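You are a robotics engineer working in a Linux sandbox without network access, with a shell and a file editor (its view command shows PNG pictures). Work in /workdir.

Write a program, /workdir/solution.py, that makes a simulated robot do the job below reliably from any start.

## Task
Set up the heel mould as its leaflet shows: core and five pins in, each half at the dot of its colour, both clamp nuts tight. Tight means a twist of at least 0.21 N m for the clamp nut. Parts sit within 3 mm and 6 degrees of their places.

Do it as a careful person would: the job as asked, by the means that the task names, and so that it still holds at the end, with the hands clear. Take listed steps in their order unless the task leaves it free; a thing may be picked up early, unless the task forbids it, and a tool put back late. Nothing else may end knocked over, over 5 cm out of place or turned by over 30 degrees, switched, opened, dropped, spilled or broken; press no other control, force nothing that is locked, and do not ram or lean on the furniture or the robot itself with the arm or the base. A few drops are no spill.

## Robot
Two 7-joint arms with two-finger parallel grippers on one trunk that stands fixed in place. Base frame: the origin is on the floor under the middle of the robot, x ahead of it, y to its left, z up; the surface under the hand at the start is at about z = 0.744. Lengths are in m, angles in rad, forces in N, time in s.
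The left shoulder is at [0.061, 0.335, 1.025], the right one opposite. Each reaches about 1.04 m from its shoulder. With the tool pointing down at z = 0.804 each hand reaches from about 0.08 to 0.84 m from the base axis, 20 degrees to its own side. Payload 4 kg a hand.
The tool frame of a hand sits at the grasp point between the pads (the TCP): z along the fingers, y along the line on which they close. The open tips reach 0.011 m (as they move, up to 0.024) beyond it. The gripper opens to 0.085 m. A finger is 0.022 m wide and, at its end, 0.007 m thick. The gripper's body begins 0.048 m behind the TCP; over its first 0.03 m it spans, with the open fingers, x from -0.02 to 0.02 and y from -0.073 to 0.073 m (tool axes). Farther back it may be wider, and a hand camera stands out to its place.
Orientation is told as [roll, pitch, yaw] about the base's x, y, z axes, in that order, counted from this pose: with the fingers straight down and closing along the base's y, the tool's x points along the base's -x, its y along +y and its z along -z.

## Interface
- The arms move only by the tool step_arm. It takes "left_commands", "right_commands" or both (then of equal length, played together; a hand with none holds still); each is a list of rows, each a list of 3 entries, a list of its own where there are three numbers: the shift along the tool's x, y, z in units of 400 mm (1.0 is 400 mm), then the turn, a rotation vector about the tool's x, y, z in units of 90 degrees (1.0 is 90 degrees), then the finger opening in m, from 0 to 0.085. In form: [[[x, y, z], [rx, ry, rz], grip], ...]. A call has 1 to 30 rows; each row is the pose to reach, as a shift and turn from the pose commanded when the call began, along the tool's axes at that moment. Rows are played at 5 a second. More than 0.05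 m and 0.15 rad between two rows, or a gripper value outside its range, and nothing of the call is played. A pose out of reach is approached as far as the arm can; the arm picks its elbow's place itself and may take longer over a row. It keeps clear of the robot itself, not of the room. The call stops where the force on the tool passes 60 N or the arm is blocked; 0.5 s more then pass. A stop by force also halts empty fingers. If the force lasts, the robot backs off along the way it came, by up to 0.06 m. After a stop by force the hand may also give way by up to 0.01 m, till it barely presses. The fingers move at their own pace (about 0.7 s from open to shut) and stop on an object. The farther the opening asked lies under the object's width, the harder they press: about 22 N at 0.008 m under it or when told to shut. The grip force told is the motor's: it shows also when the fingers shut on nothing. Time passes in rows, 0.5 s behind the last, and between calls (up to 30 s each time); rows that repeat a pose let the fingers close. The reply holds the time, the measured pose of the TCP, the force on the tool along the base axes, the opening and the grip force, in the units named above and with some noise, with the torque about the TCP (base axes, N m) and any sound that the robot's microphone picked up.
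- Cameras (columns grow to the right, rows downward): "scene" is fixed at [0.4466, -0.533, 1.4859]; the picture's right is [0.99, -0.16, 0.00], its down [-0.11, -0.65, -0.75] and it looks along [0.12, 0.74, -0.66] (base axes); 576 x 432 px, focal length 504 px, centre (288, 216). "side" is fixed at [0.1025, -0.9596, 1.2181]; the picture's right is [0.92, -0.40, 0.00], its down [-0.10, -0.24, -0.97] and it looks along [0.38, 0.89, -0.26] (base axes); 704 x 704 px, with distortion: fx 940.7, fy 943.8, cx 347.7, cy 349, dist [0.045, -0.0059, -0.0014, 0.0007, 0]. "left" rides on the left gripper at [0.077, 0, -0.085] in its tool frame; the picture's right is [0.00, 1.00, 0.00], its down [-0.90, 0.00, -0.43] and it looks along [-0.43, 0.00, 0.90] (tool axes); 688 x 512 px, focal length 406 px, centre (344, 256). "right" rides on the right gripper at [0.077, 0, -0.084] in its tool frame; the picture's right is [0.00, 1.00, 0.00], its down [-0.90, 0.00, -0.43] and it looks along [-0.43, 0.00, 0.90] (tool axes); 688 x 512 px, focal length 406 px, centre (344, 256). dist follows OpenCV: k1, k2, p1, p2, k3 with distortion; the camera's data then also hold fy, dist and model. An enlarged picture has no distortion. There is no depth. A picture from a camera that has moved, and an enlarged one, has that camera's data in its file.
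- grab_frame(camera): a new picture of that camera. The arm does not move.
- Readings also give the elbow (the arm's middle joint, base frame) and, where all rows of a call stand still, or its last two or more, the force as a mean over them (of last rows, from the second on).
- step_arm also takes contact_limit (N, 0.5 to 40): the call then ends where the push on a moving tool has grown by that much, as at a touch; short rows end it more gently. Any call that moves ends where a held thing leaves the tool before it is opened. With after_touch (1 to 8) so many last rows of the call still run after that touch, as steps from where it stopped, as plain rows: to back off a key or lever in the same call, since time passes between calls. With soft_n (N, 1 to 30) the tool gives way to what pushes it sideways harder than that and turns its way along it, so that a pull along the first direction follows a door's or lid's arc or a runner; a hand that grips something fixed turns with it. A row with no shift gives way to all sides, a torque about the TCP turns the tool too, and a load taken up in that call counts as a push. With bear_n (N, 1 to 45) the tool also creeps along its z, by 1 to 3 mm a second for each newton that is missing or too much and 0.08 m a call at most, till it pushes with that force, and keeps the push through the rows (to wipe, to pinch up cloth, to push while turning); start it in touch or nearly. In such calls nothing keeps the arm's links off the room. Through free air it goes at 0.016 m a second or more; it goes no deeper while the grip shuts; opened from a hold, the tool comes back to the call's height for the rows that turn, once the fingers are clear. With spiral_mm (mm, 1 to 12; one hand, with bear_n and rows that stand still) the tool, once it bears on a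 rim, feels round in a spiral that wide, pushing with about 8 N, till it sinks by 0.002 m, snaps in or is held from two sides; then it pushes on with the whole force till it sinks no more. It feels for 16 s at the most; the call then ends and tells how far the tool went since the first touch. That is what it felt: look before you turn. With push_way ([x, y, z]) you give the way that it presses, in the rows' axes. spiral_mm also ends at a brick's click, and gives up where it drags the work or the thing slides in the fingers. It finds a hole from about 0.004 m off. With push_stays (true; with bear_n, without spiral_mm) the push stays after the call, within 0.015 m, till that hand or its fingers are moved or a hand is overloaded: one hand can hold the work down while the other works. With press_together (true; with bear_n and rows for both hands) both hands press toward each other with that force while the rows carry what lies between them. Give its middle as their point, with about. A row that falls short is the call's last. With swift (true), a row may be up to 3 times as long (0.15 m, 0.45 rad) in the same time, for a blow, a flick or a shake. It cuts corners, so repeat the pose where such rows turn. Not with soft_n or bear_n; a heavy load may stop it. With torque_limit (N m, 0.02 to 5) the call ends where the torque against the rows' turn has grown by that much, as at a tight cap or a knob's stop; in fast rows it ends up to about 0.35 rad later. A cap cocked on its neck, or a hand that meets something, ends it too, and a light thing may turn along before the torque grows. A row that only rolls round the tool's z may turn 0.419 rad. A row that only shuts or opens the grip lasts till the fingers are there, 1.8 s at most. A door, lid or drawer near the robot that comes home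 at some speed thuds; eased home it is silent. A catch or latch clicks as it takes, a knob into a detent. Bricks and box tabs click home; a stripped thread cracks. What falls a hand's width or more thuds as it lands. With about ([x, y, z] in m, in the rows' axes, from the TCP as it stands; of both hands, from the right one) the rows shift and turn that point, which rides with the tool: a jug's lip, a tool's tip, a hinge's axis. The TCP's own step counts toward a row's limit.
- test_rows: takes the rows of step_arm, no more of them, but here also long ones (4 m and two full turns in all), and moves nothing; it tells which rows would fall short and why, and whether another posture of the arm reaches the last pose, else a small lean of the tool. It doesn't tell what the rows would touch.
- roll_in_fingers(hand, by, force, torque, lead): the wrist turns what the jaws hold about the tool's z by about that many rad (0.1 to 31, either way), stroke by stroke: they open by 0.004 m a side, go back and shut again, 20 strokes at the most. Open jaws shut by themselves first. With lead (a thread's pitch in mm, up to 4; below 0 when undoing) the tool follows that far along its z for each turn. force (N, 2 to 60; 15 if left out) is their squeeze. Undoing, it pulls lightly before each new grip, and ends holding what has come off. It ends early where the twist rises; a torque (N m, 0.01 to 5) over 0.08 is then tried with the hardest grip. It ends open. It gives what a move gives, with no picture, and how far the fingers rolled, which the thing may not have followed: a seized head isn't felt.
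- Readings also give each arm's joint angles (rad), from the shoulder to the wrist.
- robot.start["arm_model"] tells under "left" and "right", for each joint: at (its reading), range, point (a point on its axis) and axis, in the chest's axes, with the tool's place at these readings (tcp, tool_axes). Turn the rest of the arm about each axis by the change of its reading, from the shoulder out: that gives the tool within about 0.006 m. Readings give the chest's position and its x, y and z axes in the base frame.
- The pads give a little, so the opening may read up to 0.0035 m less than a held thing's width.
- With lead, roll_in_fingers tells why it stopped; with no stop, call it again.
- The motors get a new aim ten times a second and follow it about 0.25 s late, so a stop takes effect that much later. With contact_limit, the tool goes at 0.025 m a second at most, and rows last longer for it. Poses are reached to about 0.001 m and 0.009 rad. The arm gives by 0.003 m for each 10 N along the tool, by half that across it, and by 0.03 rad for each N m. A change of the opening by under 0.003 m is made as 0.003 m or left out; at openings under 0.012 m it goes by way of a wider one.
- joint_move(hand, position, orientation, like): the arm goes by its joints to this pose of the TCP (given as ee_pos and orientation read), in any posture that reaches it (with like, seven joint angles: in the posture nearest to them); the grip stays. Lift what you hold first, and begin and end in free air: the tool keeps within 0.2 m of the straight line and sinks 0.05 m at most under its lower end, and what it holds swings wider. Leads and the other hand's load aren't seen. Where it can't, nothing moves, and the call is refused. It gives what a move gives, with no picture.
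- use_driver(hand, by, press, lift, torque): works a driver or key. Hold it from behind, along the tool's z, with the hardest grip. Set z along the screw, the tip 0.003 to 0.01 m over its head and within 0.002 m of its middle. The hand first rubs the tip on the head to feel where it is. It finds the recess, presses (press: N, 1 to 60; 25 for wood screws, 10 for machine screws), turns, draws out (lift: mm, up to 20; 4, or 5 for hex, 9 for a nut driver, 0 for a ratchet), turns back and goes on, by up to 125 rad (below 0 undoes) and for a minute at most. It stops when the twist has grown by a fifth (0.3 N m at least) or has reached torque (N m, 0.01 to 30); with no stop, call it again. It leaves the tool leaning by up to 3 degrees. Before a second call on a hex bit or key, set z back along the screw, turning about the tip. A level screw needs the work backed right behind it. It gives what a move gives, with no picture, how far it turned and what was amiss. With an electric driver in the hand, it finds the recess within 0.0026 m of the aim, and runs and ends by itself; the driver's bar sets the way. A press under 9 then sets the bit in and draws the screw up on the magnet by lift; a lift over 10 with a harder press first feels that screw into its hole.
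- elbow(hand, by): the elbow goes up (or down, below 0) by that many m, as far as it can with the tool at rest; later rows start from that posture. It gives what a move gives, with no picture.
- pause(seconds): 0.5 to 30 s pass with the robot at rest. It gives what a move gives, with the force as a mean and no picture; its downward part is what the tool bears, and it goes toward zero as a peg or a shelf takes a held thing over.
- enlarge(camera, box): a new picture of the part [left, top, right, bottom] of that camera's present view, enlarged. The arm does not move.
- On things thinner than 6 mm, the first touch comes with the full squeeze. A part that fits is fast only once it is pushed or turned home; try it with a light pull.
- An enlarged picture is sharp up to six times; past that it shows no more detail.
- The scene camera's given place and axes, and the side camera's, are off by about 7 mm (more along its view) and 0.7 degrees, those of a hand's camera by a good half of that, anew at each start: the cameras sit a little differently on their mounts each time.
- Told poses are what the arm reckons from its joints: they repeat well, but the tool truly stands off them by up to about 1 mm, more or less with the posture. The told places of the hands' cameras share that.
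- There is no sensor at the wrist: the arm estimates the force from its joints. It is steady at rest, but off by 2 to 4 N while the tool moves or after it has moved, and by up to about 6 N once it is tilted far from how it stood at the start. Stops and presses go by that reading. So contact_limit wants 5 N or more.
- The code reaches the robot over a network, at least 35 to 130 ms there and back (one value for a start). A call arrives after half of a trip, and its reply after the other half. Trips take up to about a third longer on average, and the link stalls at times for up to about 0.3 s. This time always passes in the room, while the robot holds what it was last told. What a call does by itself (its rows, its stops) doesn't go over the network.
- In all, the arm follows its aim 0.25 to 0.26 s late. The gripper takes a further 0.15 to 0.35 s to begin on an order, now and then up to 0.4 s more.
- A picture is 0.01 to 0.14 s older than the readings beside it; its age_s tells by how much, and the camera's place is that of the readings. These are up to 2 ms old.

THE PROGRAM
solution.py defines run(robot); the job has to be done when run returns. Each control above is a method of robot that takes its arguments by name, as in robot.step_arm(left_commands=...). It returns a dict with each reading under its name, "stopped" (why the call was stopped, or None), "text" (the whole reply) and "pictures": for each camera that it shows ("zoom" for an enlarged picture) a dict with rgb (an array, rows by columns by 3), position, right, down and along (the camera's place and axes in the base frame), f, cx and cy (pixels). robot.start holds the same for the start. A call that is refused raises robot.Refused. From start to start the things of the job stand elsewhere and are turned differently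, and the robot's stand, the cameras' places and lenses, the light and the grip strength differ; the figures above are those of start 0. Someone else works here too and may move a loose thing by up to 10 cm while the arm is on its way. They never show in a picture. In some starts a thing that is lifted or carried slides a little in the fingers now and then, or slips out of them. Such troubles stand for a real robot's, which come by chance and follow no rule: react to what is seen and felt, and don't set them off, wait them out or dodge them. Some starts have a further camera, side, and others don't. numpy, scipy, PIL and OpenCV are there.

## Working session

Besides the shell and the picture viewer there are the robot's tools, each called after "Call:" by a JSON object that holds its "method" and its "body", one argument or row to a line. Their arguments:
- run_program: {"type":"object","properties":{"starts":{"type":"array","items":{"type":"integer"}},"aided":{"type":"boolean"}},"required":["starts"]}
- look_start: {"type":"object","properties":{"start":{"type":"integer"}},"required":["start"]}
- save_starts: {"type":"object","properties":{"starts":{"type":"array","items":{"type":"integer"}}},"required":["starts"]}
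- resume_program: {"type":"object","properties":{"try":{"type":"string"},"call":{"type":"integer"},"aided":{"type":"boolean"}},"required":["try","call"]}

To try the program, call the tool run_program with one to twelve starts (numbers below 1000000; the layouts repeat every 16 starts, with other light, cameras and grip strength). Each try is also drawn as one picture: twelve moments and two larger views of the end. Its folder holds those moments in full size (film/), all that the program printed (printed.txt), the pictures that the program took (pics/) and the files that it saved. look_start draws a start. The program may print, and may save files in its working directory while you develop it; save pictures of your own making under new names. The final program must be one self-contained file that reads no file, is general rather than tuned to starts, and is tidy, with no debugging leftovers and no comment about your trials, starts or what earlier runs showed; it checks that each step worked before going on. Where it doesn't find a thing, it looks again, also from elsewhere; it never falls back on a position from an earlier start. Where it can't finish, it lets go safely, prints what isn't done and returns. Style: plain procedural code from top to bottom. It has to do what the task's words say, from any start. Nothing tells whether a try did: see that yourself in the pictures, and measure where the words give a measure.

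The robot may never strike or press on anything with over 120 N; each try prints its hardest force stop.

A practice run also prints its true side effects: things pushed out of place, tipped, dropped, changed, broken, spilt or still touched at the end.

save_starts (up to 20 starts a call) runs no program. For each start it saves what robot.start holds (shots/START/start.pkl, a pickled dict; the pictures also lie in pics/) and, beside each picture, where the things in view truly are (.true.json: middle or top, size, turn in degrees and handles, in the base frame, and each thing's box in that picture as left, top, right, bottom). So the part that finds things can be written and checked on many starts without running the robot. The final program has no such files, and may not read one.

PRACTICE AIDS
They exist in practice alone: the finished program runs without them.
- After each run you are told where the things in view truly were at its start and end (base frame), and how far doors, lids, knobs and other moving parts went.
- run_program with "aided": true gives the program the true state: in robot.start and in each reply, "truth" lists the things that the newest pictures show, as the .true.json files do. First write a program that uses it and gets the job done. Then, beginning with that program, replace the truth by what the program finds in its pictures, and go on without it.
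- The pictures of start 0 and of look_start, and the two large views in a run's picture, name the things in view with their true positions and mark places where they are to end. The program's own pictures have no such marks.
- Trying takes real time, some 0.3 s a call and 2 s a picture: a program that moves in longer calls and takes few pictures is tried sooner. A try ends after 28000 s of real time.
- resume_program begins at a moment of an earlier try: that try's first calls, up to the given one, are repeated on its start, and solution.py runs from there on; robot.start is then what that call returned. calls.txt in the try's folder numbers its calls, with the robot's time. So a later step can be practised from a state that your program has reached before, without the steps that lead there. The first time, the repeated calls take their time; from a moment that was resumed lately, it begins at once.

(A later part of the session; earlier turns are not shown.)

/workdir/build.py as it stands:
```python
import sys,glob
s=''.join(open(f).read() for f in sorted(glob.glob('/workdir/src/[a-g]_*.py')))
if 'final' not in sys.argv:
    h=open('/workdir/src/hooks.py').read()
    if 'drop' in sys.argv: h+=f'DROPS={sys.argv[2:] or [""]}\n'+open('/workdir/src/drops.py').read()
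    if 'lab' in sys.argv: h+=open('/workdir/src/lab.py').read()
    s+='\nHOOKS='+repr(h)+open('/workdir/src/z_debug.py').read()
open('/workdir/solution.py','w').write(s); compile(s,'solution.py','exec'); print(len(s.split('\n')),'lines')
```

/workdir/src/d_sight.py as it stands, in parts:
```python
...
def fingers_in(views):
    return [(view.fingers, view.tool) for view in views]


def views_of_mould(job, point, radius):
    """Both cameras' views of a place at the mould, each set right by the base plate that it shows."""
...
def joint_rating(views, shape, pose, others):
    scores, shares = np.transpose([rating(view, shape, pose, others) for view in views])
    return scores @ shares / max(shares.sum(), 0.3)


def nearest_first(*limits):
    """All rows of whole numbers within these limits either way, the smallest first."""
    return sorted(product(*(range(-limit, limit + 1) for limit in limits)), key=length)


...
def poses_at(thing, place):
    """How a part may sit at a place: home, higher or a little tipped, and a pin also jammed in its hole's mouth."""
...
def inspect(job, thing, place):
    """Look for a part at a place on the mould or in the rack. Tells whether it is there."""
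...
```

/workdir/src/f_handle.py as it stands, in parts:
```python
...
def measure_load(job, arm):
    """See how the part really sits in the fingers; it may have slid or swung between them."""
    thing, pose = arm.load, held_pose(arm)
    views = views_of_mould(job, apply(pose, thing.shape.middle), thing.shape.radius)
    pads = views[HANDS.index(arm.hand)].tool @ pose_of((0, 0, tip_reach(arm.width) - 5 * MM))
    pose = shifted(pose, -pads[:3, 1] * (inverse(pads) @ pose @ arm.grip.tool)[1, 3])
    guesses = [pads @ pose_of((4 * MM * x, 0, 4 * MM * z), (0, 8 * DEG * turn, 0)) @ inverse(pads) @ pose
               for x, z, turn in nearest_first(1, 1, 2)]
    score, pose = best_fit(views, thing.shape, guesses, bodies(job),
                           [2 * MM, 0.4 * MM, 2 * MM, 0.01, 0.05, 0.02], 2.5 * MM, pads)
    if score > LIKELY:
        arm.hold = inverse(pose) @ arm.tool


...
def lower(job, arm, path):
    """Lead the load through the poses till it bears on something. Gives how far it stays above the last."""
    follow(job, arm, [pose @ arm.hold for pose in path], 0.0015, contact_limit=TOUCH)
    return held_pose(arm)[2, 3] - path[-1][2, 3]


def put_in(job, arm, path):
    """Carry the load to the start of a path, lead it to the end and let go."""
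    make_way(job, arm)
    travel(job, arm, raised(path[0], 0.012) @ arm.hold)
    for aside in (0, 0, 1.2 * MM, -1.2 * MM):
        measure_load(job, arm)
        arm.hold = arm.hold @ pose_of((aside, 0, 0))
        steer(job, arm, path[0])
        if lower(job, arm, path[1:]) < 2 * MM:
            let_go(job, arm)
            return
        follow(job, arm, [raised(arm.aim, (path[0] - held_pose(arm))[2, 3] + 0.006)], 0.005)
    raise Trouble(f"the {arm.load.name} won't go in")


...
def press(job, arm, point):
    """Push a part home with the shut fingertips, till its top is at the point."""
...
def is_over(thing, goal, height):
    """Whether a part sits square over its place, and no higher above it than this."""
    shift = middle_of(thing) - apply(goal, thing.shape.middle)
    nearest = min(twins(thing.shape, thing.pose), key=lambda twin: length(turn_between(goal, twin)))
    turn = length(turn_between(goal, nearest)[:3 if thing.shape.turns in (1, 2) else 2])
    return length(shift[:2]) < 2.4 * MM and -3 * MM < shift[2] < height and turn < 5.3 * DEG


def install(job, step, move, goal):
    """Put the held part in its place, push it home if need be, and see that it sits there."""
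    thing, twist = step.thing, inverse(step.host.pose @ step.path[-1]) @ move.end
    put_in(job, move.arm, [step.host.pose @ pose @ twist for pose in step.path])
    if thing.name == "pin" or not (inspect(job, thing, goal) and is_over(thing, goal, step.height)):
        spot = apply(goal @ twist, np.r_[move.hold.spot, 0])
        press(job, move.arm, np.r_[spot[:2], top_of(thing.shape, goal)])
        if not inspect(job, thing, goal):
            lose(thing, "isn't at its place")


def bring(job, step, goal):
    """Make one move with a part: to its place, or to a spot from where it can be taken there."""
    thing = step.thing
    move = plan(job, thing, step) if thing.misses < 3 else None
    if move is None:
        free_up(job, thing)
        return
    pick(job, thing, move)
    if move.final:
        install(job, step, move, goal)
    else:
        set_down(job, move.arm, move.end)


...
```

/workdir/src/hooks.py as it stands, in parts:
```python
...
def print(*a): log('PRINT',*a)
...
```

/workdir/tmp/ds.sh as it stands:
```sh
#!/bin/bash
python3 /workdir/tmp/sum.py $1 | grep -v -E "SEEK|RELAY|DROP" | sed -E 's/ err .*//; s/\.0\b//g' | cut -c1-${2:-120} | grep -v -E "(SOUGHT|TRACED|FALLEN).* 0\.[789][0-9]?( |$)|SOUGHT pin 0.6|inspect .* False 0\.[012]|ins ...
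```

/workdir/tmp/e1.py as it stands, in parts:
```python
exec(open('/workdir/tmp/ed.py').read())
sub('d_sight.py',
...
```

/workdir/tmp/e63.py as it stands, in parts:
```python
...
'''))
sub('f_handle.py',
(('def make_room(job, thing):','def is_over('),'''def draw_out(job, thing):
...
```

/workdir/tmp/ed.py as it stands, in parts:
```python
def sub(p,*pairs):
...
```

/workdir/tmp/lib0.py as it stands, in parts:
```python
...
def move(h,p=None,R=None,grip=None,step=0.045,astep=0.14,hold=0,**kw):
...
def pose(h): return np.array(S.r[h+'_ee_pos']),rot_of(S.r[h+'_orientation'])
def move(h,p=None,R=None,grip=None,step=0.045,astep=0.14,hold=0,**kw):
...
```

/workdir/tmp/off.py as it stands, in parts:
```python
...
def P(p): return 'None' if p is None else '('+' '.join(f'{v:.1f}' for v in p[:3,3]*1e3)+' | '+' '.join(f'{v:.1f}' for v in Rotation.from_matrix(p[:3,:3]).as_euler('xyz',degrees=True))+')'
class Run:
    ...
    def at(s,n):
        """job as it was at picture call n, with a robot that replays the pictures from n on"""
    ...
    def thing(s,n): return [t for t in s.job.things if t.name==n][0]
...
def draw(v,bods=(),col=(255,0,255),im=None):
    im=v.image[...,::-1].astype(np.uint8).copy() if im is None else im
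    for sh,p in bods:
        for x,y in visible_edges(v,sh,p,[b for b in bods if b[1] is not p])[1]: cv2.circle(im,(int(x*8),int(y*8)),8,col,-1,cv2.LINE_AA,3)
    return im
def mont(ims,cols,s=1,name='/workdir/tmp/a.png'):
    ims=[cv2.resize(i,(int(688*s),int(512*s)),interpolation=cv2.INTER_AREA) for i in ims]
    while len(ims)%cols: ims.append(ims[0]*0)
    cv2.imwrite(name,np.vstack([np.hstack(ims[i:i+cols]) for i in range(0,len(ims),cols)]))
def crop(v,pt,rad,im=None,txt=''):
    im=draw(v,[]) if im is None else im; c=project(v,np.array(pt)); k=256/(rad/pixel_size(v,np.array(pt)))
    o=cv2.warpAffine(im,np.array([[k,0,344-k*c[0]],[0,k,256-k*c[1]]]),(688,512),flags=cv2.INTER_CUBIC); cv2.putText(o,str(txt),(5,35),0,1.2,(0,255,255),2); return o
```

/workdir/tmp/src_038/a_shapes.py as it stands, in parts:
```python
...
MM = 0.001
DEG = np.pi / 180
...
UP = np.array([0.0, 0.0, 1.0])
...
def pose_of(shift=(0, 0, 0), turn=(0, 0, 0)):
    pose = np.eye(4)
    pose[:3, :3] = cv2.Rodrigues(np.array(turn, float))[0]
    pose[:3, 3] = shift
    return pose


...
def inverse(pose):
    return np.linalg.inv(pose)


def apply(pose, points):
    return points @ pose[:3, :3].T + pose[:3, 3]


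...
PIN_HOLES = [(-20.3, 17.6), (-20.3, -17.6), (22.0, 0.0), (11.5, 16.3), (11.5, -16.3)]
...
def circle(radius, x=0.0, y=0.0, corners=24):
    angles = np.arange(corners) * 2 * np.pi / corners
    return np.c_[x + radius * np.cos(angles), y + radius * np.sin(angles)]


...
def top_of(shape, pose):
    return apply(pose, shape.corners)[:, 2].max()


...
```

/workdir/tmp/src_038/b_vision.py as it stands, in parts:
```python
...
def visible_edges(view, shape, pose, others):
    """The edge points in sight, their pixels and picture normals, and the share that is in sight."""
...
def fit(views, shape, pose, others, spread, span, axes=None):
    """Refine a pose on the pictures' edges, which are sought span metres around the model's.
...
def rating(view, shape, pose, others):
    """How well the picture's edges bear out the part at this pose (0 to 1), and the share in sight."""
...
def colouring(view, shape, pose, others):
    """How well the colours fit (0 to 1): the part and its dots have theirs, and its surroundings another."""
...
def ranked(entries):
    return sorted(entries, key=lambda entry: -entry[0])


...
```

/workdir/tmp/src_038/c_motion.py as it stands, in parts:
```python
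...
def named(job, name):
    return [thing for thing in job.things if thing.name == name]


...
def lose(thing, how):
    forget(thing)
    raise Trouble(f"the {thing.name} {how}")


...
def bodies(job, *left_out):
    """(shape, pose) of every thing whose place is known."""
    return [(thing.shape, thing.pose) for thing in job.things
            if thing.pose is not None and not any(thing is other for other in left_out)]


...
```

View /workdir/tmp/a.png

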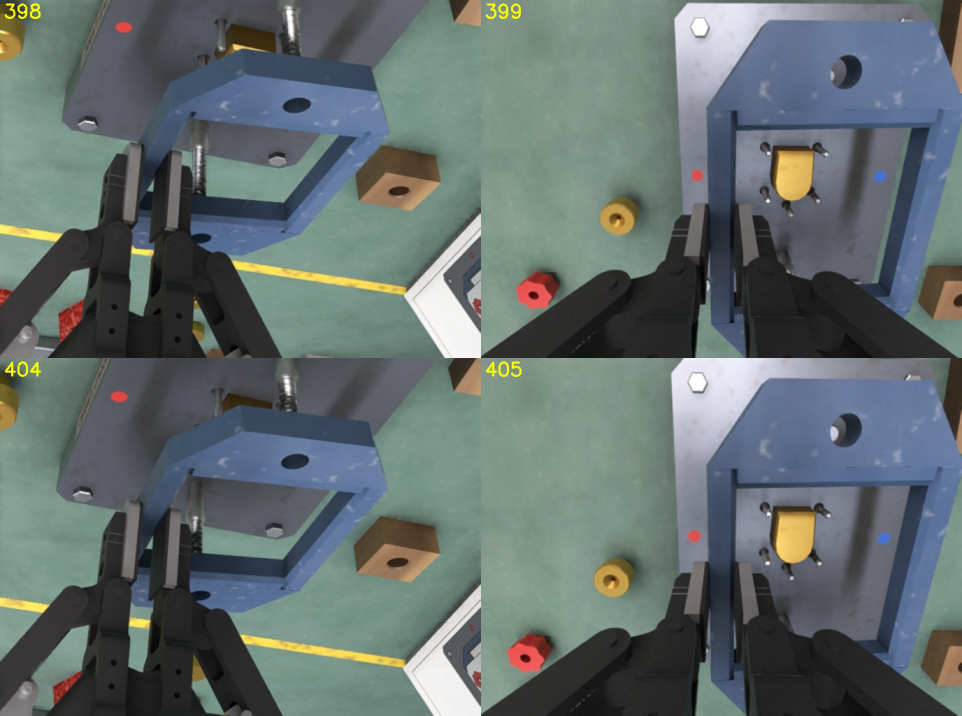

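```bash
cd /workdir && for d in runs/0[234]*; do [ -f $d/log.txt ] && grep -A3 "PLAN chase" $d/log.txt | grep picked | head -1 | awk -v d=$d '{split(d,a,"start"); print $NF, a[2]}'; done | sort -n | awk '!s[$2]++' | tr '\n' ';'; echo; cat > tmp/e.py <<'EOF'
exec(open('/workdir/tmp/ed.py').read())
sub('f_handle.py',('''it may have slid or swung between them."""''','''it may have slid or swung, and the frame may sag."""'''),
(("    guesses = [pads @ pose_of((4","    score, pose = best_fit(views, thing.shape, guesses"),'''    swivel, sag = (0, 8 * DEG, 0), np.cross(UP, apply(pose, thing.shape.middle) - pads[:3, 3]) @ pads[:3, :3]
    guesses = [pads @ pose_of((4 * MM * x, 0, 4 * MM * z), np.dot(turns, [swivel, sag])) @ inverse(pads) @ pose
               for x, z, *turns in nearest_first(1, 1, 2, 4 * (thing.name == "chase frame")) if turns[1] >= 0]
'''),
("        if lower(job, arm, path[1:]) < 2 * MM:","        if lower(job, arm, path[1:]) < min(0.3 * (path[0] - path[-1])[2, 3], 4 * MM):"))
EOF
python3 tmp/e.py && python3 build.py; cat > tmp/x.py <<'EOF'
exec(open('/workdir/tmp/off.py').read())
r=Run(40,51)
_b=best_fit
def best_fit(*a):
    x=_b(*a); print(round(x[0],2),P(x[1]),apply(x[1],a[1].middle),[t['centre'] for t in r.truth['chase frame']]); return x
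for n in (398,404,410):
    j=r.at(n); a=j.arms[1]; t0=time.time(); measure_load(j,a); print(time.time()-t0)
EOF
OMP_NUM_THREADS=1 python3 tmp/x.py
```

```text
19.4 18;19.9 17;20.5 6;20.8 2;20.8 4;21.6 0;23.6 34;25.1 33;25.4 32;25.5 51;26.0 40;26.1 35;26.5 41;26.7 11;27.3 52;28.7 16;29.8 12;30.1 48;30.8 3;30.9 38;31.0 39;33.5 50;33.9 7;34.0 42;34.1 44;35.0 46;35.8 9;36.9 43;37.3 49;38.6 20;39.9 1;40.2 45;40.4 55;40.6 15;40.6 54;41.0 47;41.1 53;42.3 56;42.9 21;44.6 19;
2209 lines
0.96 (660.9 60.1 819.3 | 4.7 0.1 92.0) [0.661 0.06  0.826] [[0.662, 0.06, 0.826]]
0.36383485794067383
0.97 (662.1 60.0 811.3 | 5.2 -0.4 92.3) [0.663 0.06  0.818] [[0.663, 0.06, 0.818]]
0.9019570350646973
0.95 (661.0 59.4 809.5 | 5.5 -0.4 92.1) [0.662 0.059 0.816] [[0.662, 0.06, 0.816]]
0.8552460670471191
```

```bash
cd /workdir && cat > tmp/x.py <<'EOF'
exec(open('/workdir/tmp/off.py').read())
r=Run(39,48); j=r.at(199)
goal=j.base.pose@pose_of(MM*np.array([*PIN_HOLES[1],-12]))
t=[t for t in named(j,'pin') if not t.seated][0]
views=views_of_mould(j,apply(goal,t.shape.middle),t.shape.radius); others=bodies(j,t)+fingers_in(views)
spread = [MM] * 3 + [max(0.02, 0.8 * MM / t.shape.radius)] * 2 + [0.04]; F=[]
for g in poses_at(t,goal):
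    p=fit(views,t.shape,g,others,spread,1.5*MM); F.append((joint_rating(views,t.shape,p,others),p,len(F)))
ims=[]
for s,p,i in [F[0]]+ranked(F)[:4]:
    print(i,round(s,2),P(inverse(goal)@p),np.round([rating(v,t.shape,p,others) for v in views],2).tolist(),[round(colouring(v,t.shape,p,others),2) for v in views])
for s,p,i in [F[0]]+ranked(F)[:1]:
  for v in views:
    im=draw(v)
    for x,y in visible_edges(v,t.shape,p,others)[1]: cv2.circle(im,(int(x),int(y)),1,(255,0,255),-1)
    ims.append(crop(v,apply(goal,np.array([0,0,.022])),.018,im))
mont(ims,2,.7)
EOF
OMP_NUM_THREADS=1 python3 tmp/x.py; grep -h -A1 " pressed" runs/03[1-9]*/log.txt runs/04*/log.txt | grep "inspect pin" | awk '{print $5, substr($6,1,3)}' | sort | uniq -c
```

```text
0 0.74 (-0.5 0.2 -0.3 | 0.4 0.2 0.0) [[0.67, 0.45], [0.8, 0.55]] [1.0, 1.0]
88 0.84 (-1.4 0.4 8.3 | 13.3 28.6 3.2) [[0.5, 0.12], [0.89, 0.75]] [1.0, np.float64(0.91)]
64 0.82 (-1.8 0.7 6.5 | 9.2 19.7 1.6) [[0.58, 0.15], [0.87, 0.7]] [1.0, 1.0]
48 0.78 (-2.0 0.7 4.2 | 5.6 13.4 0.6) [[0.51, 0.18], [0.86, 0.63]] [1.0, 1.0]
0 0.74 (-0.5 0.2 -0.3 | 0.4 0.2 0.0) [[0.67, 0.45], [0.8, 0.55]] [1.0, 1.0]
      2 False 0.8
      1 False 0.9
      5 True 0.6
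     31 True 0.7
    120 True 0.8
     31 True 0.9
```

View /workdir/tmp/a.png

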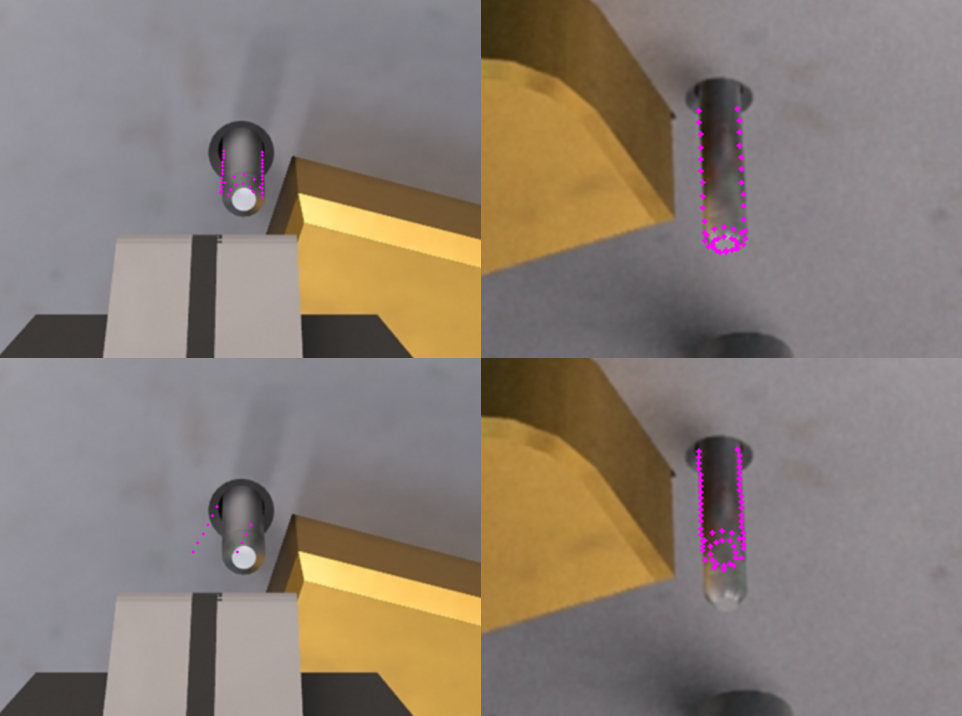

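```bash
cd /workdir && cat > tmp/e.py <<'EOF'
exec(open('/workdir/tmp/ed.py').read())
sub('f_handle.py',(("def install(job","def bring"),'''def is_seen_home(job, step, goal):
    return inspect(job, step.thing, goal) and is_over(step.thing, goal, step.height)


def install(job, step, move, goal):
    """Put the held part in its place, push it home if need be, and see that it sits there."""
    thing, twist = step.thing, inverse(step.host.pose @ step.path[-1]) @ move.end
    put_in(job, move.arm, [step.host.pose @ pose @ twist for pose in step.path])
    if thing.name == "pin" or not is_seen_home(job, step, goal):
        spot = apply(goal @ twist, np.r_[move.hold.spot, 0])
        press(job, move.arm, np.r_[spot[:2], top_of(thing.shape, goal)])
        if not is_seen_home(job, step, goal):
            lose(thing, "doesn't seem to sit at its place")


'''))
EOF
python3 tmp/e.py && python3 build.py && cp -r src tmp/src_041
```

```text
2213 lines
```

Call:
{"method": "run_program", "body": {
  "starts": [51,57,58,59,60,61],
  "aided": true
}}

```text
start 51: the program ran to its end; ended at 1315 s after 614 calls; force stops 0; side effects: none; picture: runs/041_start51/film.png
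truly, at the start (base frame, m): pocket core middle [0.557, 0.257, 0.748], turned -103.0 degrees; core pin middle [0.758, 0.262, 0.755], turned -83.0 degrees; core pin middle [0.762, 0.23, 0.755], turned -83.0 degrees; core pin middle [0.766, 0.198, 0.755], turned -83.0 degrees; core pin middle [0.77, 0.166, 0.755], turned -83.0 degrees; core pin middle [0.774, 0.135, 0.755], turned -83.0 degrees; chase frame middle [0.767, -0.188, 0.741], turned 2.0 degrees; red dot mould half middle [0.661, 0.237, 0.748], turned -113.0 degrees; blue dot mould half middle [0.759, 0.385, 0.748], turned 179.0 degrees; top plate middle [0.574, 0.47, 0.742], turned -51.0 degrees; sprue bush middle [0.54, 0.022, 0.748], turned -138.0 degrees; clamp nut middle [0.461, -0.055, 0.744], turned -54.0 degrees; clamp nut middle [0.45, -0.114, 0.744], turned -169.0 degrees; red block heel middle [0.613, -0.362, 0.757], turned -76.0 degrees; core pin rack middle [0.766, 0.198, 0.743], turned -83.0 degrees; red block heel middle [0.698, -0.36, 0.757], turned -108.0 degrees
truly, at the end (base frame, m): pocket core middle [0.662, 0.063, 0.758], turned -88.0 degrees; core pin middle [0.646, 0.047, 0.76], turned 134.0 degrees; core pin middle [0.679, 0.048, 0.76], turned -58.0 degrees; core pin middle [0.663, 0.037, 0.76], turned -105.0 degrees; core pin middle [0.644, 0.079, 0.76], turned 31.0 degrees; core pin middle [0.679, 0.08, 0.76], turned -88.0 degrees; chase frame middle [0.662, 0.059, 0.763], turned 92.0 degrees; red dot mould half middle [0.642, 0.058, 0.77], turned -88.0 degrees; blue dot mould half middle [0.683, 0.06, 0.77], turned -88.0 degrees; top plate middle [0.662, 0.059, 0.79], turned -89.0 degrees; sprue bush middle [0.662, 0.059, 0.796], turned -148.0 degrees; clamp nut middle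 [0.664, -0.006, 0.806], turned -37.0 degrees; clamp nut middle [0.66, 0.124, 0.806], turned 73.0 degrees; red block heel middle [0.613, -0.362, 0.757], turned -76.0 degrees; red block heel middle [0.698, -0.36, 0.757], turned -108.0 degrees; gold trim plate middle [0.762, -0.288, 0.739], turned -73.0 degrees

start 57: the program ran to its end; ended at 1223 s after 573 calls; force stops 0; side effects: none; picture: runs/041_start57/film.png
truly, at the start (base frame, m): pocket core middle [0.559, 0.199, 0.745], turned -131.0 degrees; core pin middle [0.745, 0.179, 0.752], turned -76.0 degrees; core pin middle [0.753, 0.148, 0.752], turned -76.0 degrees; core pin middle [0.761, 0.117, 0.752], turned -76.0 degrees; core pin middle [0.769, 0.086, 0.752], turned -76.0 degrees; core pin middle [0.777, 0.055, 0.752], turned -76.0 degrees; chase frame middle [0.651, -0.139, 0.739], turned -74.0 degrees; red dot mould half middle [0.549, 0.295, 0.745], turned -15.0 degrees; blue dot mould half middle [0.674, 0.261, 0.745], turned -80.0 degrees; top plate middle [0.641, 0.43, 0.739], turned -5.0 degrees; sprue bush middle [0.827, 0.14, 0.745], turned -172.0 degrees; clamp nut middle [0.479, -0.068, 0.741], turned -141.0 degrees; clamp nut middle [0.541, -0.155, 0.741], turned -127.0 degrees; red block heel middle [0.612, -0.365, 0.755], turned -74.0 degrees; red block heel middle [0.697, -0.36, 0.755], turned -106.0 degrees; gold trim plate middle [0.758, -0.286, 0.736], turned -71.0 degrees
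truly, at the end (base frame, m): pocket core middle [0.647, 0.061, 0.755], turned -86.0 degrees; core pin middle [0.631, 0.045, 0.757], turned 153.0 degrees; core pin middle [0.664, 0.047, 0.757], turned -56.0 degrees; core pin middle [0.648, 0.036, 0.757], turned 49.0 degrees; core pin middle [0.628, 0.077, 0.757], turned 33.0 degrees; core pin middle [0.663, 0.079, 0.757], turned -87.0 degrees; chase frame middle [0.646, 0.058, 0.761], turned -86.0 degrees; red dot mould half middle [0.626, 0.057, 0.767], turned -86.0 degrees; blue dot mould half middle [0.667, 0.06, 0.767], turned -86.0 degrees; top plate middle [0.647, 0.058, 0.787], turned 93.0 degrees; sprue bush middle [0.647, 0.058, 0.793], turned 173.0 degrees; clamp nut middle [0.651, -0.007, 0.803], turned -155.0 degrees; clamp nut middle [0.643, 0.122, 0.803], turned 127.0 degrees; red block heel middle [0.612, -0.365, 0.755], turned -74.0 degrees; red block heel middle [0.697, -0.36, 0.755], turned -106.0 degrees; gold trim plate middle [0.758, -0.286, 0.736], turned -71.0 degrees

start 58: the program ran to its end; ended at 1184 s after 574 calls; force stops 0; side effects: none; picture: runs/041_start58/film.png
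truly, at the start (base frame, m): pocket core middle [0.606, 0.065, 0.745], turned 80.0 degrees; core pin middle [0.726, 0.004, 0.752], turned -81.0 degrees; core pin middle [0.731, -0.028, 0.752], turned -81.0 degrees; core pin middle [0.736, -0.06, 0.752], turned -81.0 degrees; core pin middle [0.741, -0.091, 0.752], turned -81.0 degrees; core pin middle [0.746, -0.123, 0.752], turned -81.0 degrees; chase frame middle [0.599, -0.283, 0.738], turned -8.0 degrees; red dot mould half middle [0.532, 0.176, 0.745], turned 94.0 degrees; blue dot mould half middle [0.702, 0.168, 0.745], turned 35.0 degrees; top plate middle [0.617, 0.294, 0.739], turned 8.0 degrees; sprue bush middle [0.488, -0.36, 0.744], turned 115.0 degrees; clamp nut middle [0.432, -0.124, 0.741], turned -91.0 degrees; clamp nut middle [0.42, -0.226, 0.741], turned 101.0 degrees; red block heel middle [0.49, -0.489, 0.754], turned -84.0 degrees
truly, at the end (base frame, m): pocket core middle [0.596, -0.074, 0.755], turned -96.0 degrees; core pin middle [0.578, -0.087, 0.757], turned 69.0 degrees; core pin middle [0.611, -0.091, 0.757], turned -96.0 degrees; core pin middle [0.593, -0.099, 0.757], turned 144.0 degrees; core pin middle [0.58, -0.055, 0.757], turned -81.0 degrees; core pin middle [0.615, -0.059, 0.757], turned -66.0 degrees; chase frame middle [0.595, -0.077, 0.76], turned -96.0 degrees; red dot mould half middle [0.575, -0.075, 0.767], turned -96.0 degrees; blue dot mould half middle [0.616, -0.079, 0.767], turned -96.0 degrees; top plate middle [0.596, -0.077, 0.787], turned 84.0 degrees; sprue bush middle [0.595, -0.078, 0.793], turned 143.0 degrees; clamp nut middle [0.602, -0.013, 0.803], turned -131.0 degrees; clamp nut middle [0.588, -0.142, 0.803], turned 98.0 degrees; red block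 heel middle [0.49, -0.489, 0.754], turned -84.0 degrees; red block heel middle [0.575, -0.497, 0.754], turned -116.0 degrees; gold trim plate middle [0.647, -0.435, 0.736], turned -81.0 degrees

start 59: the program ran to its end; ended at 1327 s after 669 calls; force stops 0; side effects: none; picture: runs/041_start59/film.png
truly, at the start (base frame, m): pocket core middle [0.49, 0.093, 0.761], turned -20.0 degrees; core pin middle [0.828, -0.021, 0.768], turned -104.0 degrees; core pin middle [0.821, -0.052, 0.768], turned -104.0 degrees; core pin middle [0.813, -0.083, 0.768], turned -104.0 degrees; core pin middle [0.806, -0.114, 0.768], turned -104.0 degrees; core pin middle [0.798, -0.145, 0.768], turned -104.0 degrees; chase frame middle [0.667, -0.269, 0.754], turned -14.0 degrees; red dot mould half middle [0.572, 0.023, 0.761], turned -133.0 degrees; blue dot mould half middle [0.786, 0.106, 0.761], turned -113.0 degrees; top plate middle [0.752, 0.291, 0.755], turned 61.0 degrees; sprue bush middle [0.793, -0.375, 0.761], turned -138.0 degrees; clamp nut middle [0.522, -0.076, 0.757], turned 149.0 degrees; clamp nut middle [0.493, -0.227, 0.757], turned -4.0 degrees
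truly, at the end (base frame, m): pocket core middle [0.684, -0.095, 0.771], turned -95.0 degrees; core pin middle [0.666, -0.107, 0.773], turned -50.0 degrees; core pin middle [0.699, -0.111, 0.773], turned -96.0 degrees; core pin middle [0.681, -0.12, 0.773], turned -140.0 degrees; core pin middle [0.667, -0.076, 0.773], turned -95.0 degrees; core pin middle [0.703, -0.079, 0.773], turned -154.0 degrees; chase frame middle [0.683, -0.098, 0.776], turned -94.0 degrees; red dot mould half middle [0.663, -0.096, 0.783], turned -94.0 degrees; blue dot mould half middle [0.703, -0.099, 0.783], turned -94.0 degrees; top plate middle [0.683, -0.098, 0.803], turned 85.0 degrees; sprue bush middle [0.683, -0.098, 0.809], turned -109.0 degrees; clamp nut middle [0.689, -0.033, 0.819], turned -159.0 degrees; clamp nut middle [0.678, -0.163, 0.819], turned -161.0 degrees; red block heel middle [0.588, -0.512, 0.77], turned -83.0 degrees; red block heel middle [0.673, -0.519, 0.77], turned -115.0 degrees; gold trim plate middle [0.744, -0.454, 0.752], turned -80.0 degrees

start 60: the program ran to its end; ended at 1324 s after 597 calls; force stops 0; side effects: none; picture: runs/041_start60/film.png
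truly, at the start (base frame, m): pocket core middle [0.44, 0.051, 0.763], turned 45.0 degrees; core pin middle [0.74, 0.13, 0.77], turned -82.0 degrees; core pin middle [0.745, 0.099, 0.77], turned -82.0 degrees; core pin middle [0.75, 0.067, 0.77], turned -82.0 degrees; core pin middle [0.754, 0.035, 0.77], turned -82.0 degrees; core pin middle [0.759, 0.004, 0.77], turned -82.0 degrees; chase frame middle [0.728, -0.24, 0.756], turned -161.0 degrees; red dot mould half middle [0.468, 0.163, 0.763], turned 17.0 degrees; blue dot mould half middle [0.651, 0.176, 0.763], turned 134.0 degrees; top plate middle [0.695, 0.346, 0.757], turned -19.0 degrees; sprue bush middle [0.478, -0.004, 0.763], turned 175.0 degrees; clamp nut middle [0.448, -0.092, 0.759], turned 44.0 degrees; clamp nut middle [0.607, -0.341, 0.759], turned -64.0 degrees; red block heel middle [0.596, -0.452, 0.772], turned -73.0 degrees
truly, at the end (base frame, m): pocket core middle [0.622, -0.025, 0.773], turned -85.0 degrees; core pin middle [0.606, -0.042, 0.775], turned 140.0 degrees; core pin middle [0.639, -0.038, 0.775], turned -55.0 degrees; core pin middle [0.624, -0.05, 0.775], turned -101.0 degrees; core pin middle [0.603, -0.01, 0.775], turned -54.0 degrees; core pin middle [0.638, -0.007, 0.775], turned -84.0 degrees; chase frame middle [0.622, -0.029, 0.778], turned 95.0 degrees; red dot mould half middle [0.602, -0.03, 0.785], turned -85.0 degrees; blue dot mould half middle [0.642, -0.027, 0.785], turned -85.0 degrees; top plate middle [0.622, -0.029, 0.805], turned 95.0 degrees; sprue bush middle [0.622, -0.029, 0.811], turned 179.0 degrees; clamp nut middle [0.617, 0.036, 0.821], turned -175.0 degrees; clamp nut middle [0.627, -0.094, 0.821], turned -47.0 degrees; red block heel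 middle [0.596, -0.452, 0.772], turned -73.0 degrees; red block heel middle [0.681, -0.445, 0.772], turned -105.0 degrees; gold trim plate middle [0.741, -0.37, 0.754], turned -70.0 degrees

start 61: the program ran to its end; ended at 1240 s after 571 calls; force stops 0; side effects: none; picture: runs/041_start61/film.png
truly, at the start (base frame, m): pocket core middle [0.327, -0.08, 0.752], turned 149.0 degrees; core pin middle [0.709, -0.011, 0.759], turned -96.0 degrees; core pin middle [0.706, -0.043, 0.759], turned -96.0 degrees; core pin middle [0.703, -0.075, 0.759], turned -96.0 degrees; core pin middle [0.7, -0.107, 0.759], turned -96.0 degrees; core pin middle [0.696, -0.139, 0.759], turned -96.0 degrees; chase frame middle [0.615, -0.346, 0.746], turned 1.0 degrees; red dot mould half middle [0.528, 0.09, 0.752], turned -76.0 degrees; blue dot mould half middle [0.652, 0.09, 0.752], turned 120.0 degrees; top plate middle [0.638, 0.244, 0.746], turned -135.0 degrees; sprue bush middle [0.528, 0.007, 0.752], turned -98.0 degrees; clamp nut middle [0.403, -0.096, 0.748], turned 75.0 degrees; clamp nut middle [0.401, -0.304, 0.748], turned -29.0 degrees; core pin rack middle [0.703, -0.075, 0.747], turned -96.0 degrees; red block heel middle [0.495, -0.533, 0.762], turned -79.0 degrees; red block heel middle [0.58, -0.534, 0.762], turned -111.0 degrees
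truly, at the end (base frame, m): pocket core middle [0.56, -0.109, 0.762], turned -91.0 degrees; core pin middle [0.543, -0.125, 0.764], turned -136.0 degrees; core pin middle [0.576, -0.125, 0.764], turned -106.0 degrees; core pin middle [0.56, -0.135, 0.764], turned -90.0 degrees; core pin middle [0.543, -0.093, 0.764], turned 29.0 degrees; core pin middle [0.578, -0.093, 0.764], turned -91.0 degrees; chase frame middle [0.56, -0.113, 0.768], turned -91.0 degrees; red dot mould half middle [0.539, -0.113, 0.774], turned -91.0 degrees; blue dot mould half middle [0.58, -0.113, 0.774], turned -91.0 degrees; top plate middle [0.56, -0.114, 0.794], turned -91.0 degrees; sprue bush middle [0.56, -0.113, 0.8], turned 169.0 degrees; clamp nut middle [0.559, -0.178, 0.81], turned -44.0 degrees; clamp nut middle [0.561, -0.048, 0.81], turned 68.0 degrees; red block heel middle [0.495, -0.533, 0.762], turned -79.0 degrees; red block heel middle [0.58, -0.534, 0.762], turned -111.0 degrees; gold trim plate middle [0.646, -0.464, 0.743], turned -76.0 degrees
```

```bash
cd /workdir; bash tmp/ds.sh 041 150 | grep -v "joint 6 at" | head -50; for d in runs/04[01]_*; do grep -h "hardest press" $d/log.txt | tail -1 | sed -E 's/.*(hardest press[^/|]*).*/\1/'; done; grep -c pause runs/041_*/calls.txt; cat src/drops.py; ls runs/041_start51
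```

```text
== 041_start51 [614 1315s] cpu 61 rss 240 tight: TFTFTT
   [376 510s] load blue half 0.95 (1 -0.2 0.5 | -0.4 3.7 0.7) SLID
== 041_start57 [573 1223s] cpu 57 rss 241 tight: FFTFTT
   [132 181s] load core 0.97 (-3.7 0.3 1.8 | -0.1 -3.2 0) SLID
   [396 535s] load clamp nut 0.88 (-0.3 0.6 -0.9 | -0.2 0.1 3.9) SLID
== 041_start58 [574 1184s] cpu 64 rss 236 tight: TFTT
   [234 319s] inspect pin True 0.67 (-1.2 -0.2 0.1 | -0.2 3 0)
   [318 442s] again red half 0.04 ()
   [318 442s] PRINT Setback: the red half isn't where it was.
== 041_start59 [669 1327s] cpu 57 rss 248 tight: FFTT
   [325 446s] PRINT Setback: the pin doesn't seem to sit at its place.
   [437 632s] load blue half 0.66 (1.1 -0.2 -2.3 | -0.1 0.5 1.6) SLID
   [463 676s] < step_arm heard: thud / stopped in row 5 (left hand): the held thing left the tool
   [463 676s] PRINT Setback: the top plate slipped out of the fingers.
   [509 733s] load top plate 0.96 (1.3 0.1 2.7 | 0.2 -1.3 0) SLID
== 041_start60 [597 1324s] cpu 47 rss 230 tight: FFTT
   [143 209s] PRINT Setback: the core wasn't caught by the fingers.
   [193 276s] load core 0.98 (-2.6 0.6 2.5 | 0.2 -3 -0.1) SLID
== 041_start61 [571 1240s] cpu 56 rss 242 tight: FTTT
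   [342 479s] PRINT Setback: the blue half wasn't caught by the fingers.
   [541 1105s] < roll_in_fingers fingers rolled: 2.618 / strokes: 3 / stopped: it turns too hard, or the strokes slip, at about 0.28 N m | it turns to
runs/041_start51/calls.txt:7
runs/041_start57/calls.txt:4
runs/041_start58/calls.txt:1
runs/041_start59/calls.txt:8
runs/041_start60/calls.txt:5
runs/041_start61/calls.txt:0
_follow=follow
DBG.dropped=[]; DBG.rng=None
def follow(job,arm,poses,pace=0.045,**o):
    if DBG.rng is None: DBG.rng=np.random.default_rng(int(job.robot.start['pictures']['left']['rgb'].sum()))
    t=arm.load
    if t is not None and not any(t is d for d in DBG.dropped) and any(k in t.name for k in DROPS) and (pace==0.008 and DBG.rng.random()<0.15 or pace==0.045 and len(poses)>3):
        DBG.dropped.append(t); k=int(DBG.rng.integers(0,min(4,len(poses)-2))) if len(poses)>3 else 1
        _follow(job,arm,poses[:k]); unload(arm); arm.opening=min(0.085,arm.gripped+0.006)
        _follow(job,arm,poses[k:min(k+5,len(poses)-1)] or [arm.aim]*3); log(' DROP',t.name,k,len(poses),P(inverse(job.base.pose)@t.pose))
        t.pose=held_pose(arm); lose(t,'was dropped')
    return _follow(job,arm,poses,pace,**o)
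def persist(job,task,*d):
    lost=0
    if task is fit_part and DROPS[-1] and not any(not t.seated for t in job.things if t.name.endswith(DROPS[-1])): return False
    for _ in range(16):
        try:
            empty_hands(job)
            if task(job,*d): return True
        except (Trouble, job.robot.Refused) as e:
            if 'was dropped' not in str(e): print(e)
            lost+='nowhere' in str(e) or 'reach' in str(e)
            if lost: break
    if task is fit_part:
        t=d[0].thing; t.seated=True; log('PRINT GAVE UP',t.name,[(np.round(apply(inverse(job.base.pose),np.array(x['centre']))*1e3).tolist(),x['tilt']) for x in DBG.truth.get(TN.get(t.name,t.name),[])])
        return t.name in('pin','sprue bush')
    return False
def clamp(job,steps): return True
def run_down(*a): pass
calls.pkl
calls.txt
film
film.png
job.pkl
log.txt
map.png
pics
printed.txt
solution.py
states.pkl
```

View /workdir/runs/041_start59/film.png

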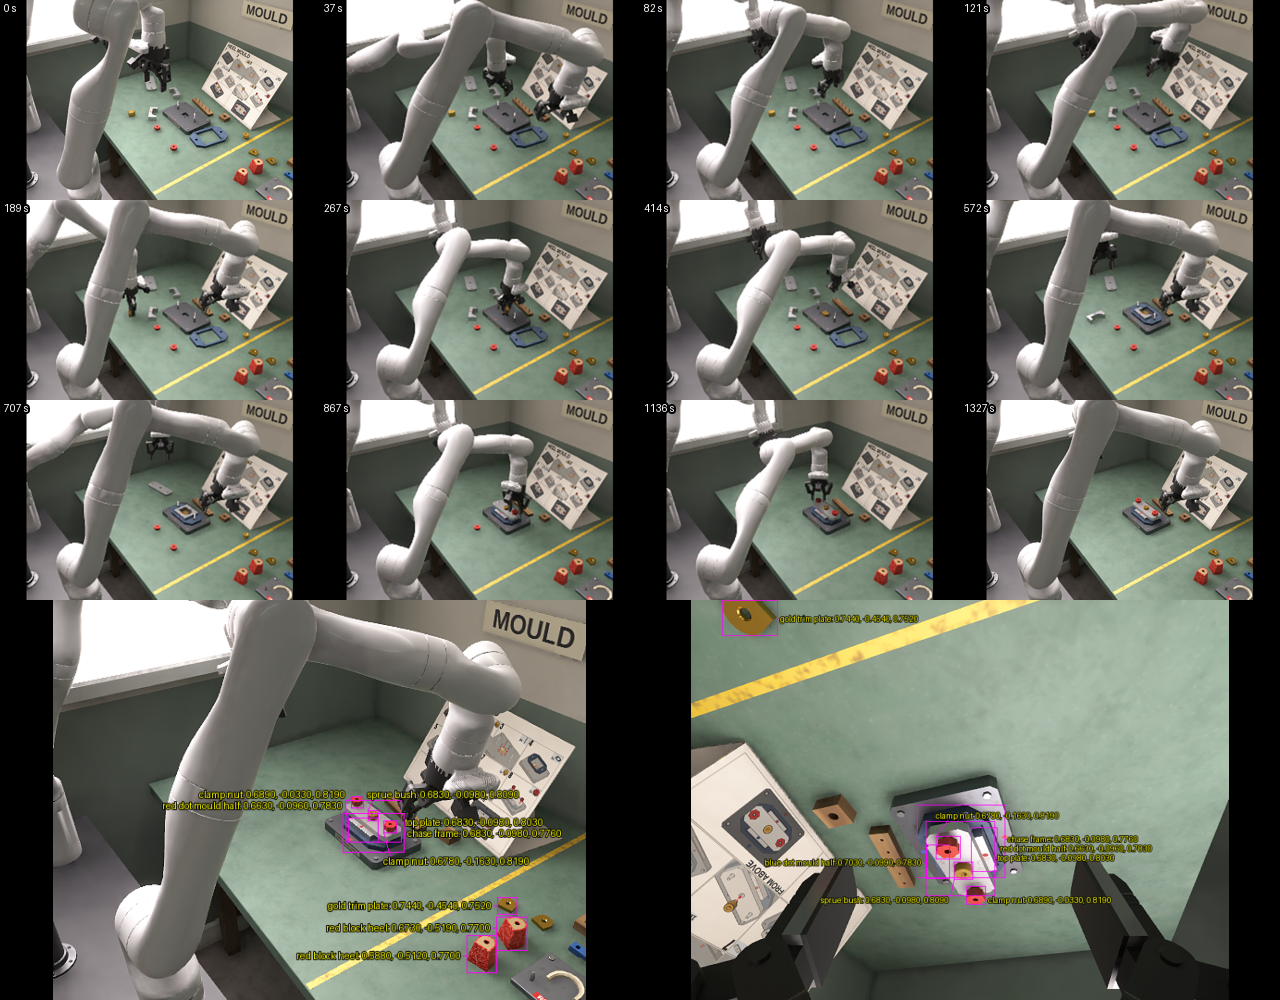

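```bash
cd /workdir && python3 build.py drop core frame half plate bush nut
```

```text
2213 lines
```

Call:
{"method": "run_program", "body": {
  "starts": [62,63,64,65],
  "aided": true
}}

```text
start 62: the program ran to its end; ended at 2522 s after 1424 calls; force stops 0; side effects: none; picture: runs/042_start62/film.png
truly, at the start (base frame, m): pocket core middle [0.38, 0.226, 0.752], turned -77.0 degrees; core pin middle [0.741, 0.134, 0.759], turned -89.0 degrees; core pin middle [0.742, 0.102, 0.759], turned -89.0 degrees; core pin middle [0.742, 0.07, 0.759], turned -89.0 degrees; core pin middle [0.743, 0.038, 0.759], turned -89.0 degrees; core pin middle [0.743, 0.006, 0.759], turned -89.0 degrees; chase frame middle [0.643, -0.199, 0.746], turned -92.0 degrees; red dot mould half middle [0.454, 0.213, 0.752], turned -117.0 degrees; blue dot mould half middle [0.694, 0.232, 0.752], turned -143.0 degrees; top plate middle [0.6, 0.386, 0.746], turned 160.0 degrees; sprue bush middle [0.712, -0.042, 0.752], turned -77.0 degrees; clamp nut middle [0.4, -0.126, 0.748], turned 139.0 degrees; clamp nut middle [0.435, -0.187, 0.748], turned -26.0 degrees; core pin rack middle [0.742, 0.07, 0.747], turned -89.0 degrees
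truly, at the end (base frame, m): pocket core middle [0.588, 0.031, 0.762], turned -92.0 degrees; core pin middle [0.571, 0.017, 0.764], turned 134.0 degrees; core pin middle [0.603, 0.015, 0.764], turned -61.0 degrees; core pin middle [0.587, 0.005, 0.764], turned 27.0 degrees; core pin middle [0.571, 0.048, 0.764], turned -91.0 degrees; core pin middle [0.606, 0.047, 0.764], turned 28.0 degrees; chase frame middle [0.587, 0.027, 0.768], turned -92.0 degrees; red dot mould half middle [0.567, 0.028, 0.774], turned -92.0 degrees; blue dot mould half middle [0.607, 0.026, 0.774], turned -92.0 degrees; top plate middle [0.588, 0.027, 0.794], turned -92.0 degrees; sprue bush middle [0.588, 0.028, 0.801], turned -138.0 degrees; clamp nut middle [0.585, -0.038, 0.818], turned 113.0 degrees; clamp nut middle [0.591, 0.092, 0.818], turned 10.0 degrees; red block heel middle [0.509, -0.39, 0.762], turned -80.0 degrees; red block heel middle [0.594, -0.393, 0.762], turned -112.0 degrees; gold trim plate middle [0.663, -0.326, 0.743], turned -77.0 degrees

start 63: the program ran to its end; ended at 2161 s after 1174 calls; force stops 0; side effects: none; picture: runs/042_start63/film.png
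truly, at the start (base frame, m): pocket core middle [0.48, 0.047, 0.747], turned -112.0 degrees; core pin middle [0.738, 0.171, 0.754], turned -70.0 degrees; core pin middle [0.75, 0.141, 0.754], turned -70.0 degrees; core pin middle [0.761, 0.111, 0.754], turned -70.0 degrees; core pin middle [0.772, 0.081, 0.754], turned -70.0 degrees; core pin middle [0.783, 0.051, 0.754], turned -70.0 degrees; chase frame middle [0.49, -0.273, 0.74], turned -175.0 degrees; red dot mould half middle [0.646, 0.263, 0.747], turned -109.0 degrees; blue dot mould half middle [0.74, 0.28, 0.747], turned 64.0 degrees; top plate middle [0.488, 0.272, 0.741], turned -37.0 degrees; sprue bush middle [0.494, -0.157, 0.747], turned 114.0 degrees; clamp nut middle [0.464, -0.007, 0.743], turned -87.0 degrees; clamp nut middle [0.609, -0.125, 0.743], turned 160.0 degrees; red block heel middle [0.606, -0.374, 0.756], turned -75.0 degrees; red block heel middle [0.691, -0.369, 0.756], turned -107.0 degrees; gold trim plate middle [0.752, -0.295, 0.738], turned -72.0 degrees
truly, at the end (base frame, m): pocket core middle [0.641, 0.053, 0.757], turned -87.0 degrees; core pin middle [0.625, 0.037, 0.759], turned 154.0 degrees; core pin middle [0.658, 0.038, 0.759], turned -162.0 degrees; core pin middle [0.643, 0.027, 0.759], turned 48.0 degrees; core pin middle [0.623, 0.068, 0.759], turned -59.0 degrees; core pin middle [0.657, 0.07, 0.759], turned -74.0 degrees; chase frame middle [0.641, 0.048, 0.762], turned -86.0 degrees; red dot mould half middle [0.621, 0.047, 0.769], turned -86.0 degrees; blue dot mould half middle [0.661, 0.05, 0.769], turned -86.0 degrees; top plate middle [0.642, 0.049, 0.789], turned 94.0 degrees; sprue bush middle [0.642, 0.049, 0.795], turned -130.0 degrees;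 clamp nut middle [0.423, 0.071, 0.743], turned 160.0 degrees; clamp nut middle [0.609, -0.125, 0.743], turned 160.0 degrees; red block heel middle [0.606, -0.374, 0.756], turned -75.0 degrees; red block heel middle [0.691, -0.369, 0.756], turned -107.0 degrees; gold trim plate middle [0.752, -0.295, 0.738], turned -72.0 degrees

start 64: the program ran to its end; ended at 1603 s after 1013 calls; force stops 0; side effects: none; picture: runs/042_start64/film.png
truly, at the start (base frame, m): pocket core middle [0.493, 0.177, 0.746], turned 151.0 degrees; core pin middle [0.775, 0.202, 0.752], turned -87.0 degrees; core pin middle [0.776, 0.171, 0.752], turned -87.0 degrees; core pin middle [0.778, 0.139, 0.752], turned -87.0 degrees; core pin middle [0.78, 0.107, 0.752], turned -87.0 degrees; core pin middle [0.781, 0.075, 0.752], turned -87.0 degrees; chase frame middle [0.683, -0.115, 0.739], turned -4.0 degrees; red dot mould half middle [0.517, 0.416, 0.745], turned -39.0 degrees; blue dot mould half middle [0.615, 0.282, 0.745], turned -158.0 degrees; top plate middle [0.744, 0.474, 0.739], turned 57.0 degrees; sprue bush middle [0.725, 0.198, 0.743], turned 99.0 degrees; clamp nut middle [0.462, 0.098, 0.741], turned 144.0 degrees; clamp nut middle [0.474, 0.019, 0.741], turned 29.0 degrees
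truly, at the end (base frame, m):

start 65: the program ran to its end; ended at 1054 s after 723 calls; force stops 0; side effects: none; picture: runs/042_start65/film.png
truly, at the start (base frame, m): pocket core middle [0.554, 0.128, 0.757], turned -16.0 degrees; core pin middle [0.728, -0.024, 0.764], turned -91.0 degrees; core pin middle [0.727, -0.088, 0.764], turned -91.0 degrees; core pin middle [0.726, -0.12, 0.764], turned -91.0 degrees; core pin middle [0.726, -0.152, 0.764], turned -91.0 degrees; chase frame middle [0.574, -0.284, 0.751], turned -6.0 degrees; red dot mould half middle [0.627, 0.129, 0.757], turned -85.0 degrees; blue dot mould half middle [0.744, 0.035, 0.757], turned 162.0 degrees; top plate middle [0.367, 0.052, 0.751], turned -76.0 degrees; sprue bush middle [0.546, -0.399, 0.757], turned 176.0 degrees; clamp nut middle [0.47, -0.154, 0.753], turned -82.0 degrees; clamp nut middle [0.414, -0.247, 0.753], turned 84.0 degrees; red block heel middle [0.492, -0.516, 0.767], turned -84.0 degrees; red block heel middle [0.577, -0.525, 0.767], turned -116.0 degrees; gold trim plate middle [0.649, -0.462, 0.748], turned -81.0 degrees
truly, at the end (base frame, m): pocket core middle [0.597, -0.101, 0.767], turned -96.0 degrees; core pin middle [0.579, -0.114, 0.769], turned -7.0 degrees; core pin middle [0.611, -0.118, 0.769], turned -157.0 degrees; core pin middle [0.594, -0.126, 0.769], turned -81.0 degrees; core pin middle [0.581, -0.082, 0.769], turned -82.0 degrees; core pin middle [0.616, -0.086, 0.769], turned -81.0 degrees; chase frame middle [0.597, -0.105, 0.773], turned -96.0 degrees; red dot mould half middle [0.25, -0.175, 0.764], turned -180.0 degrees; blue dot mould half middle [0.744, 0.035, 0.757], turned 162.0 degrees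; top plate middle [0.367, 0.052, 0.751], turned -76.0 degrees; sprue bush middle [0.546, -0.399, 0.757], turned 176.0 degrees; clamp nut middle [0.47, -0.154, 0.753], turned -82.0 degrees; clamp nut middle [0.414, -0.247, 0.753], turned 84.0 degrees; red block heel middle [0.492, -0.516, 0.767], turned -84.0 degrees; red block heel middle [0.577, -0.525, 0.767], turned -116.0 degrees; gold trim plate middle [0.649, -0.462, 0.748], turned -81.0 degrees
```

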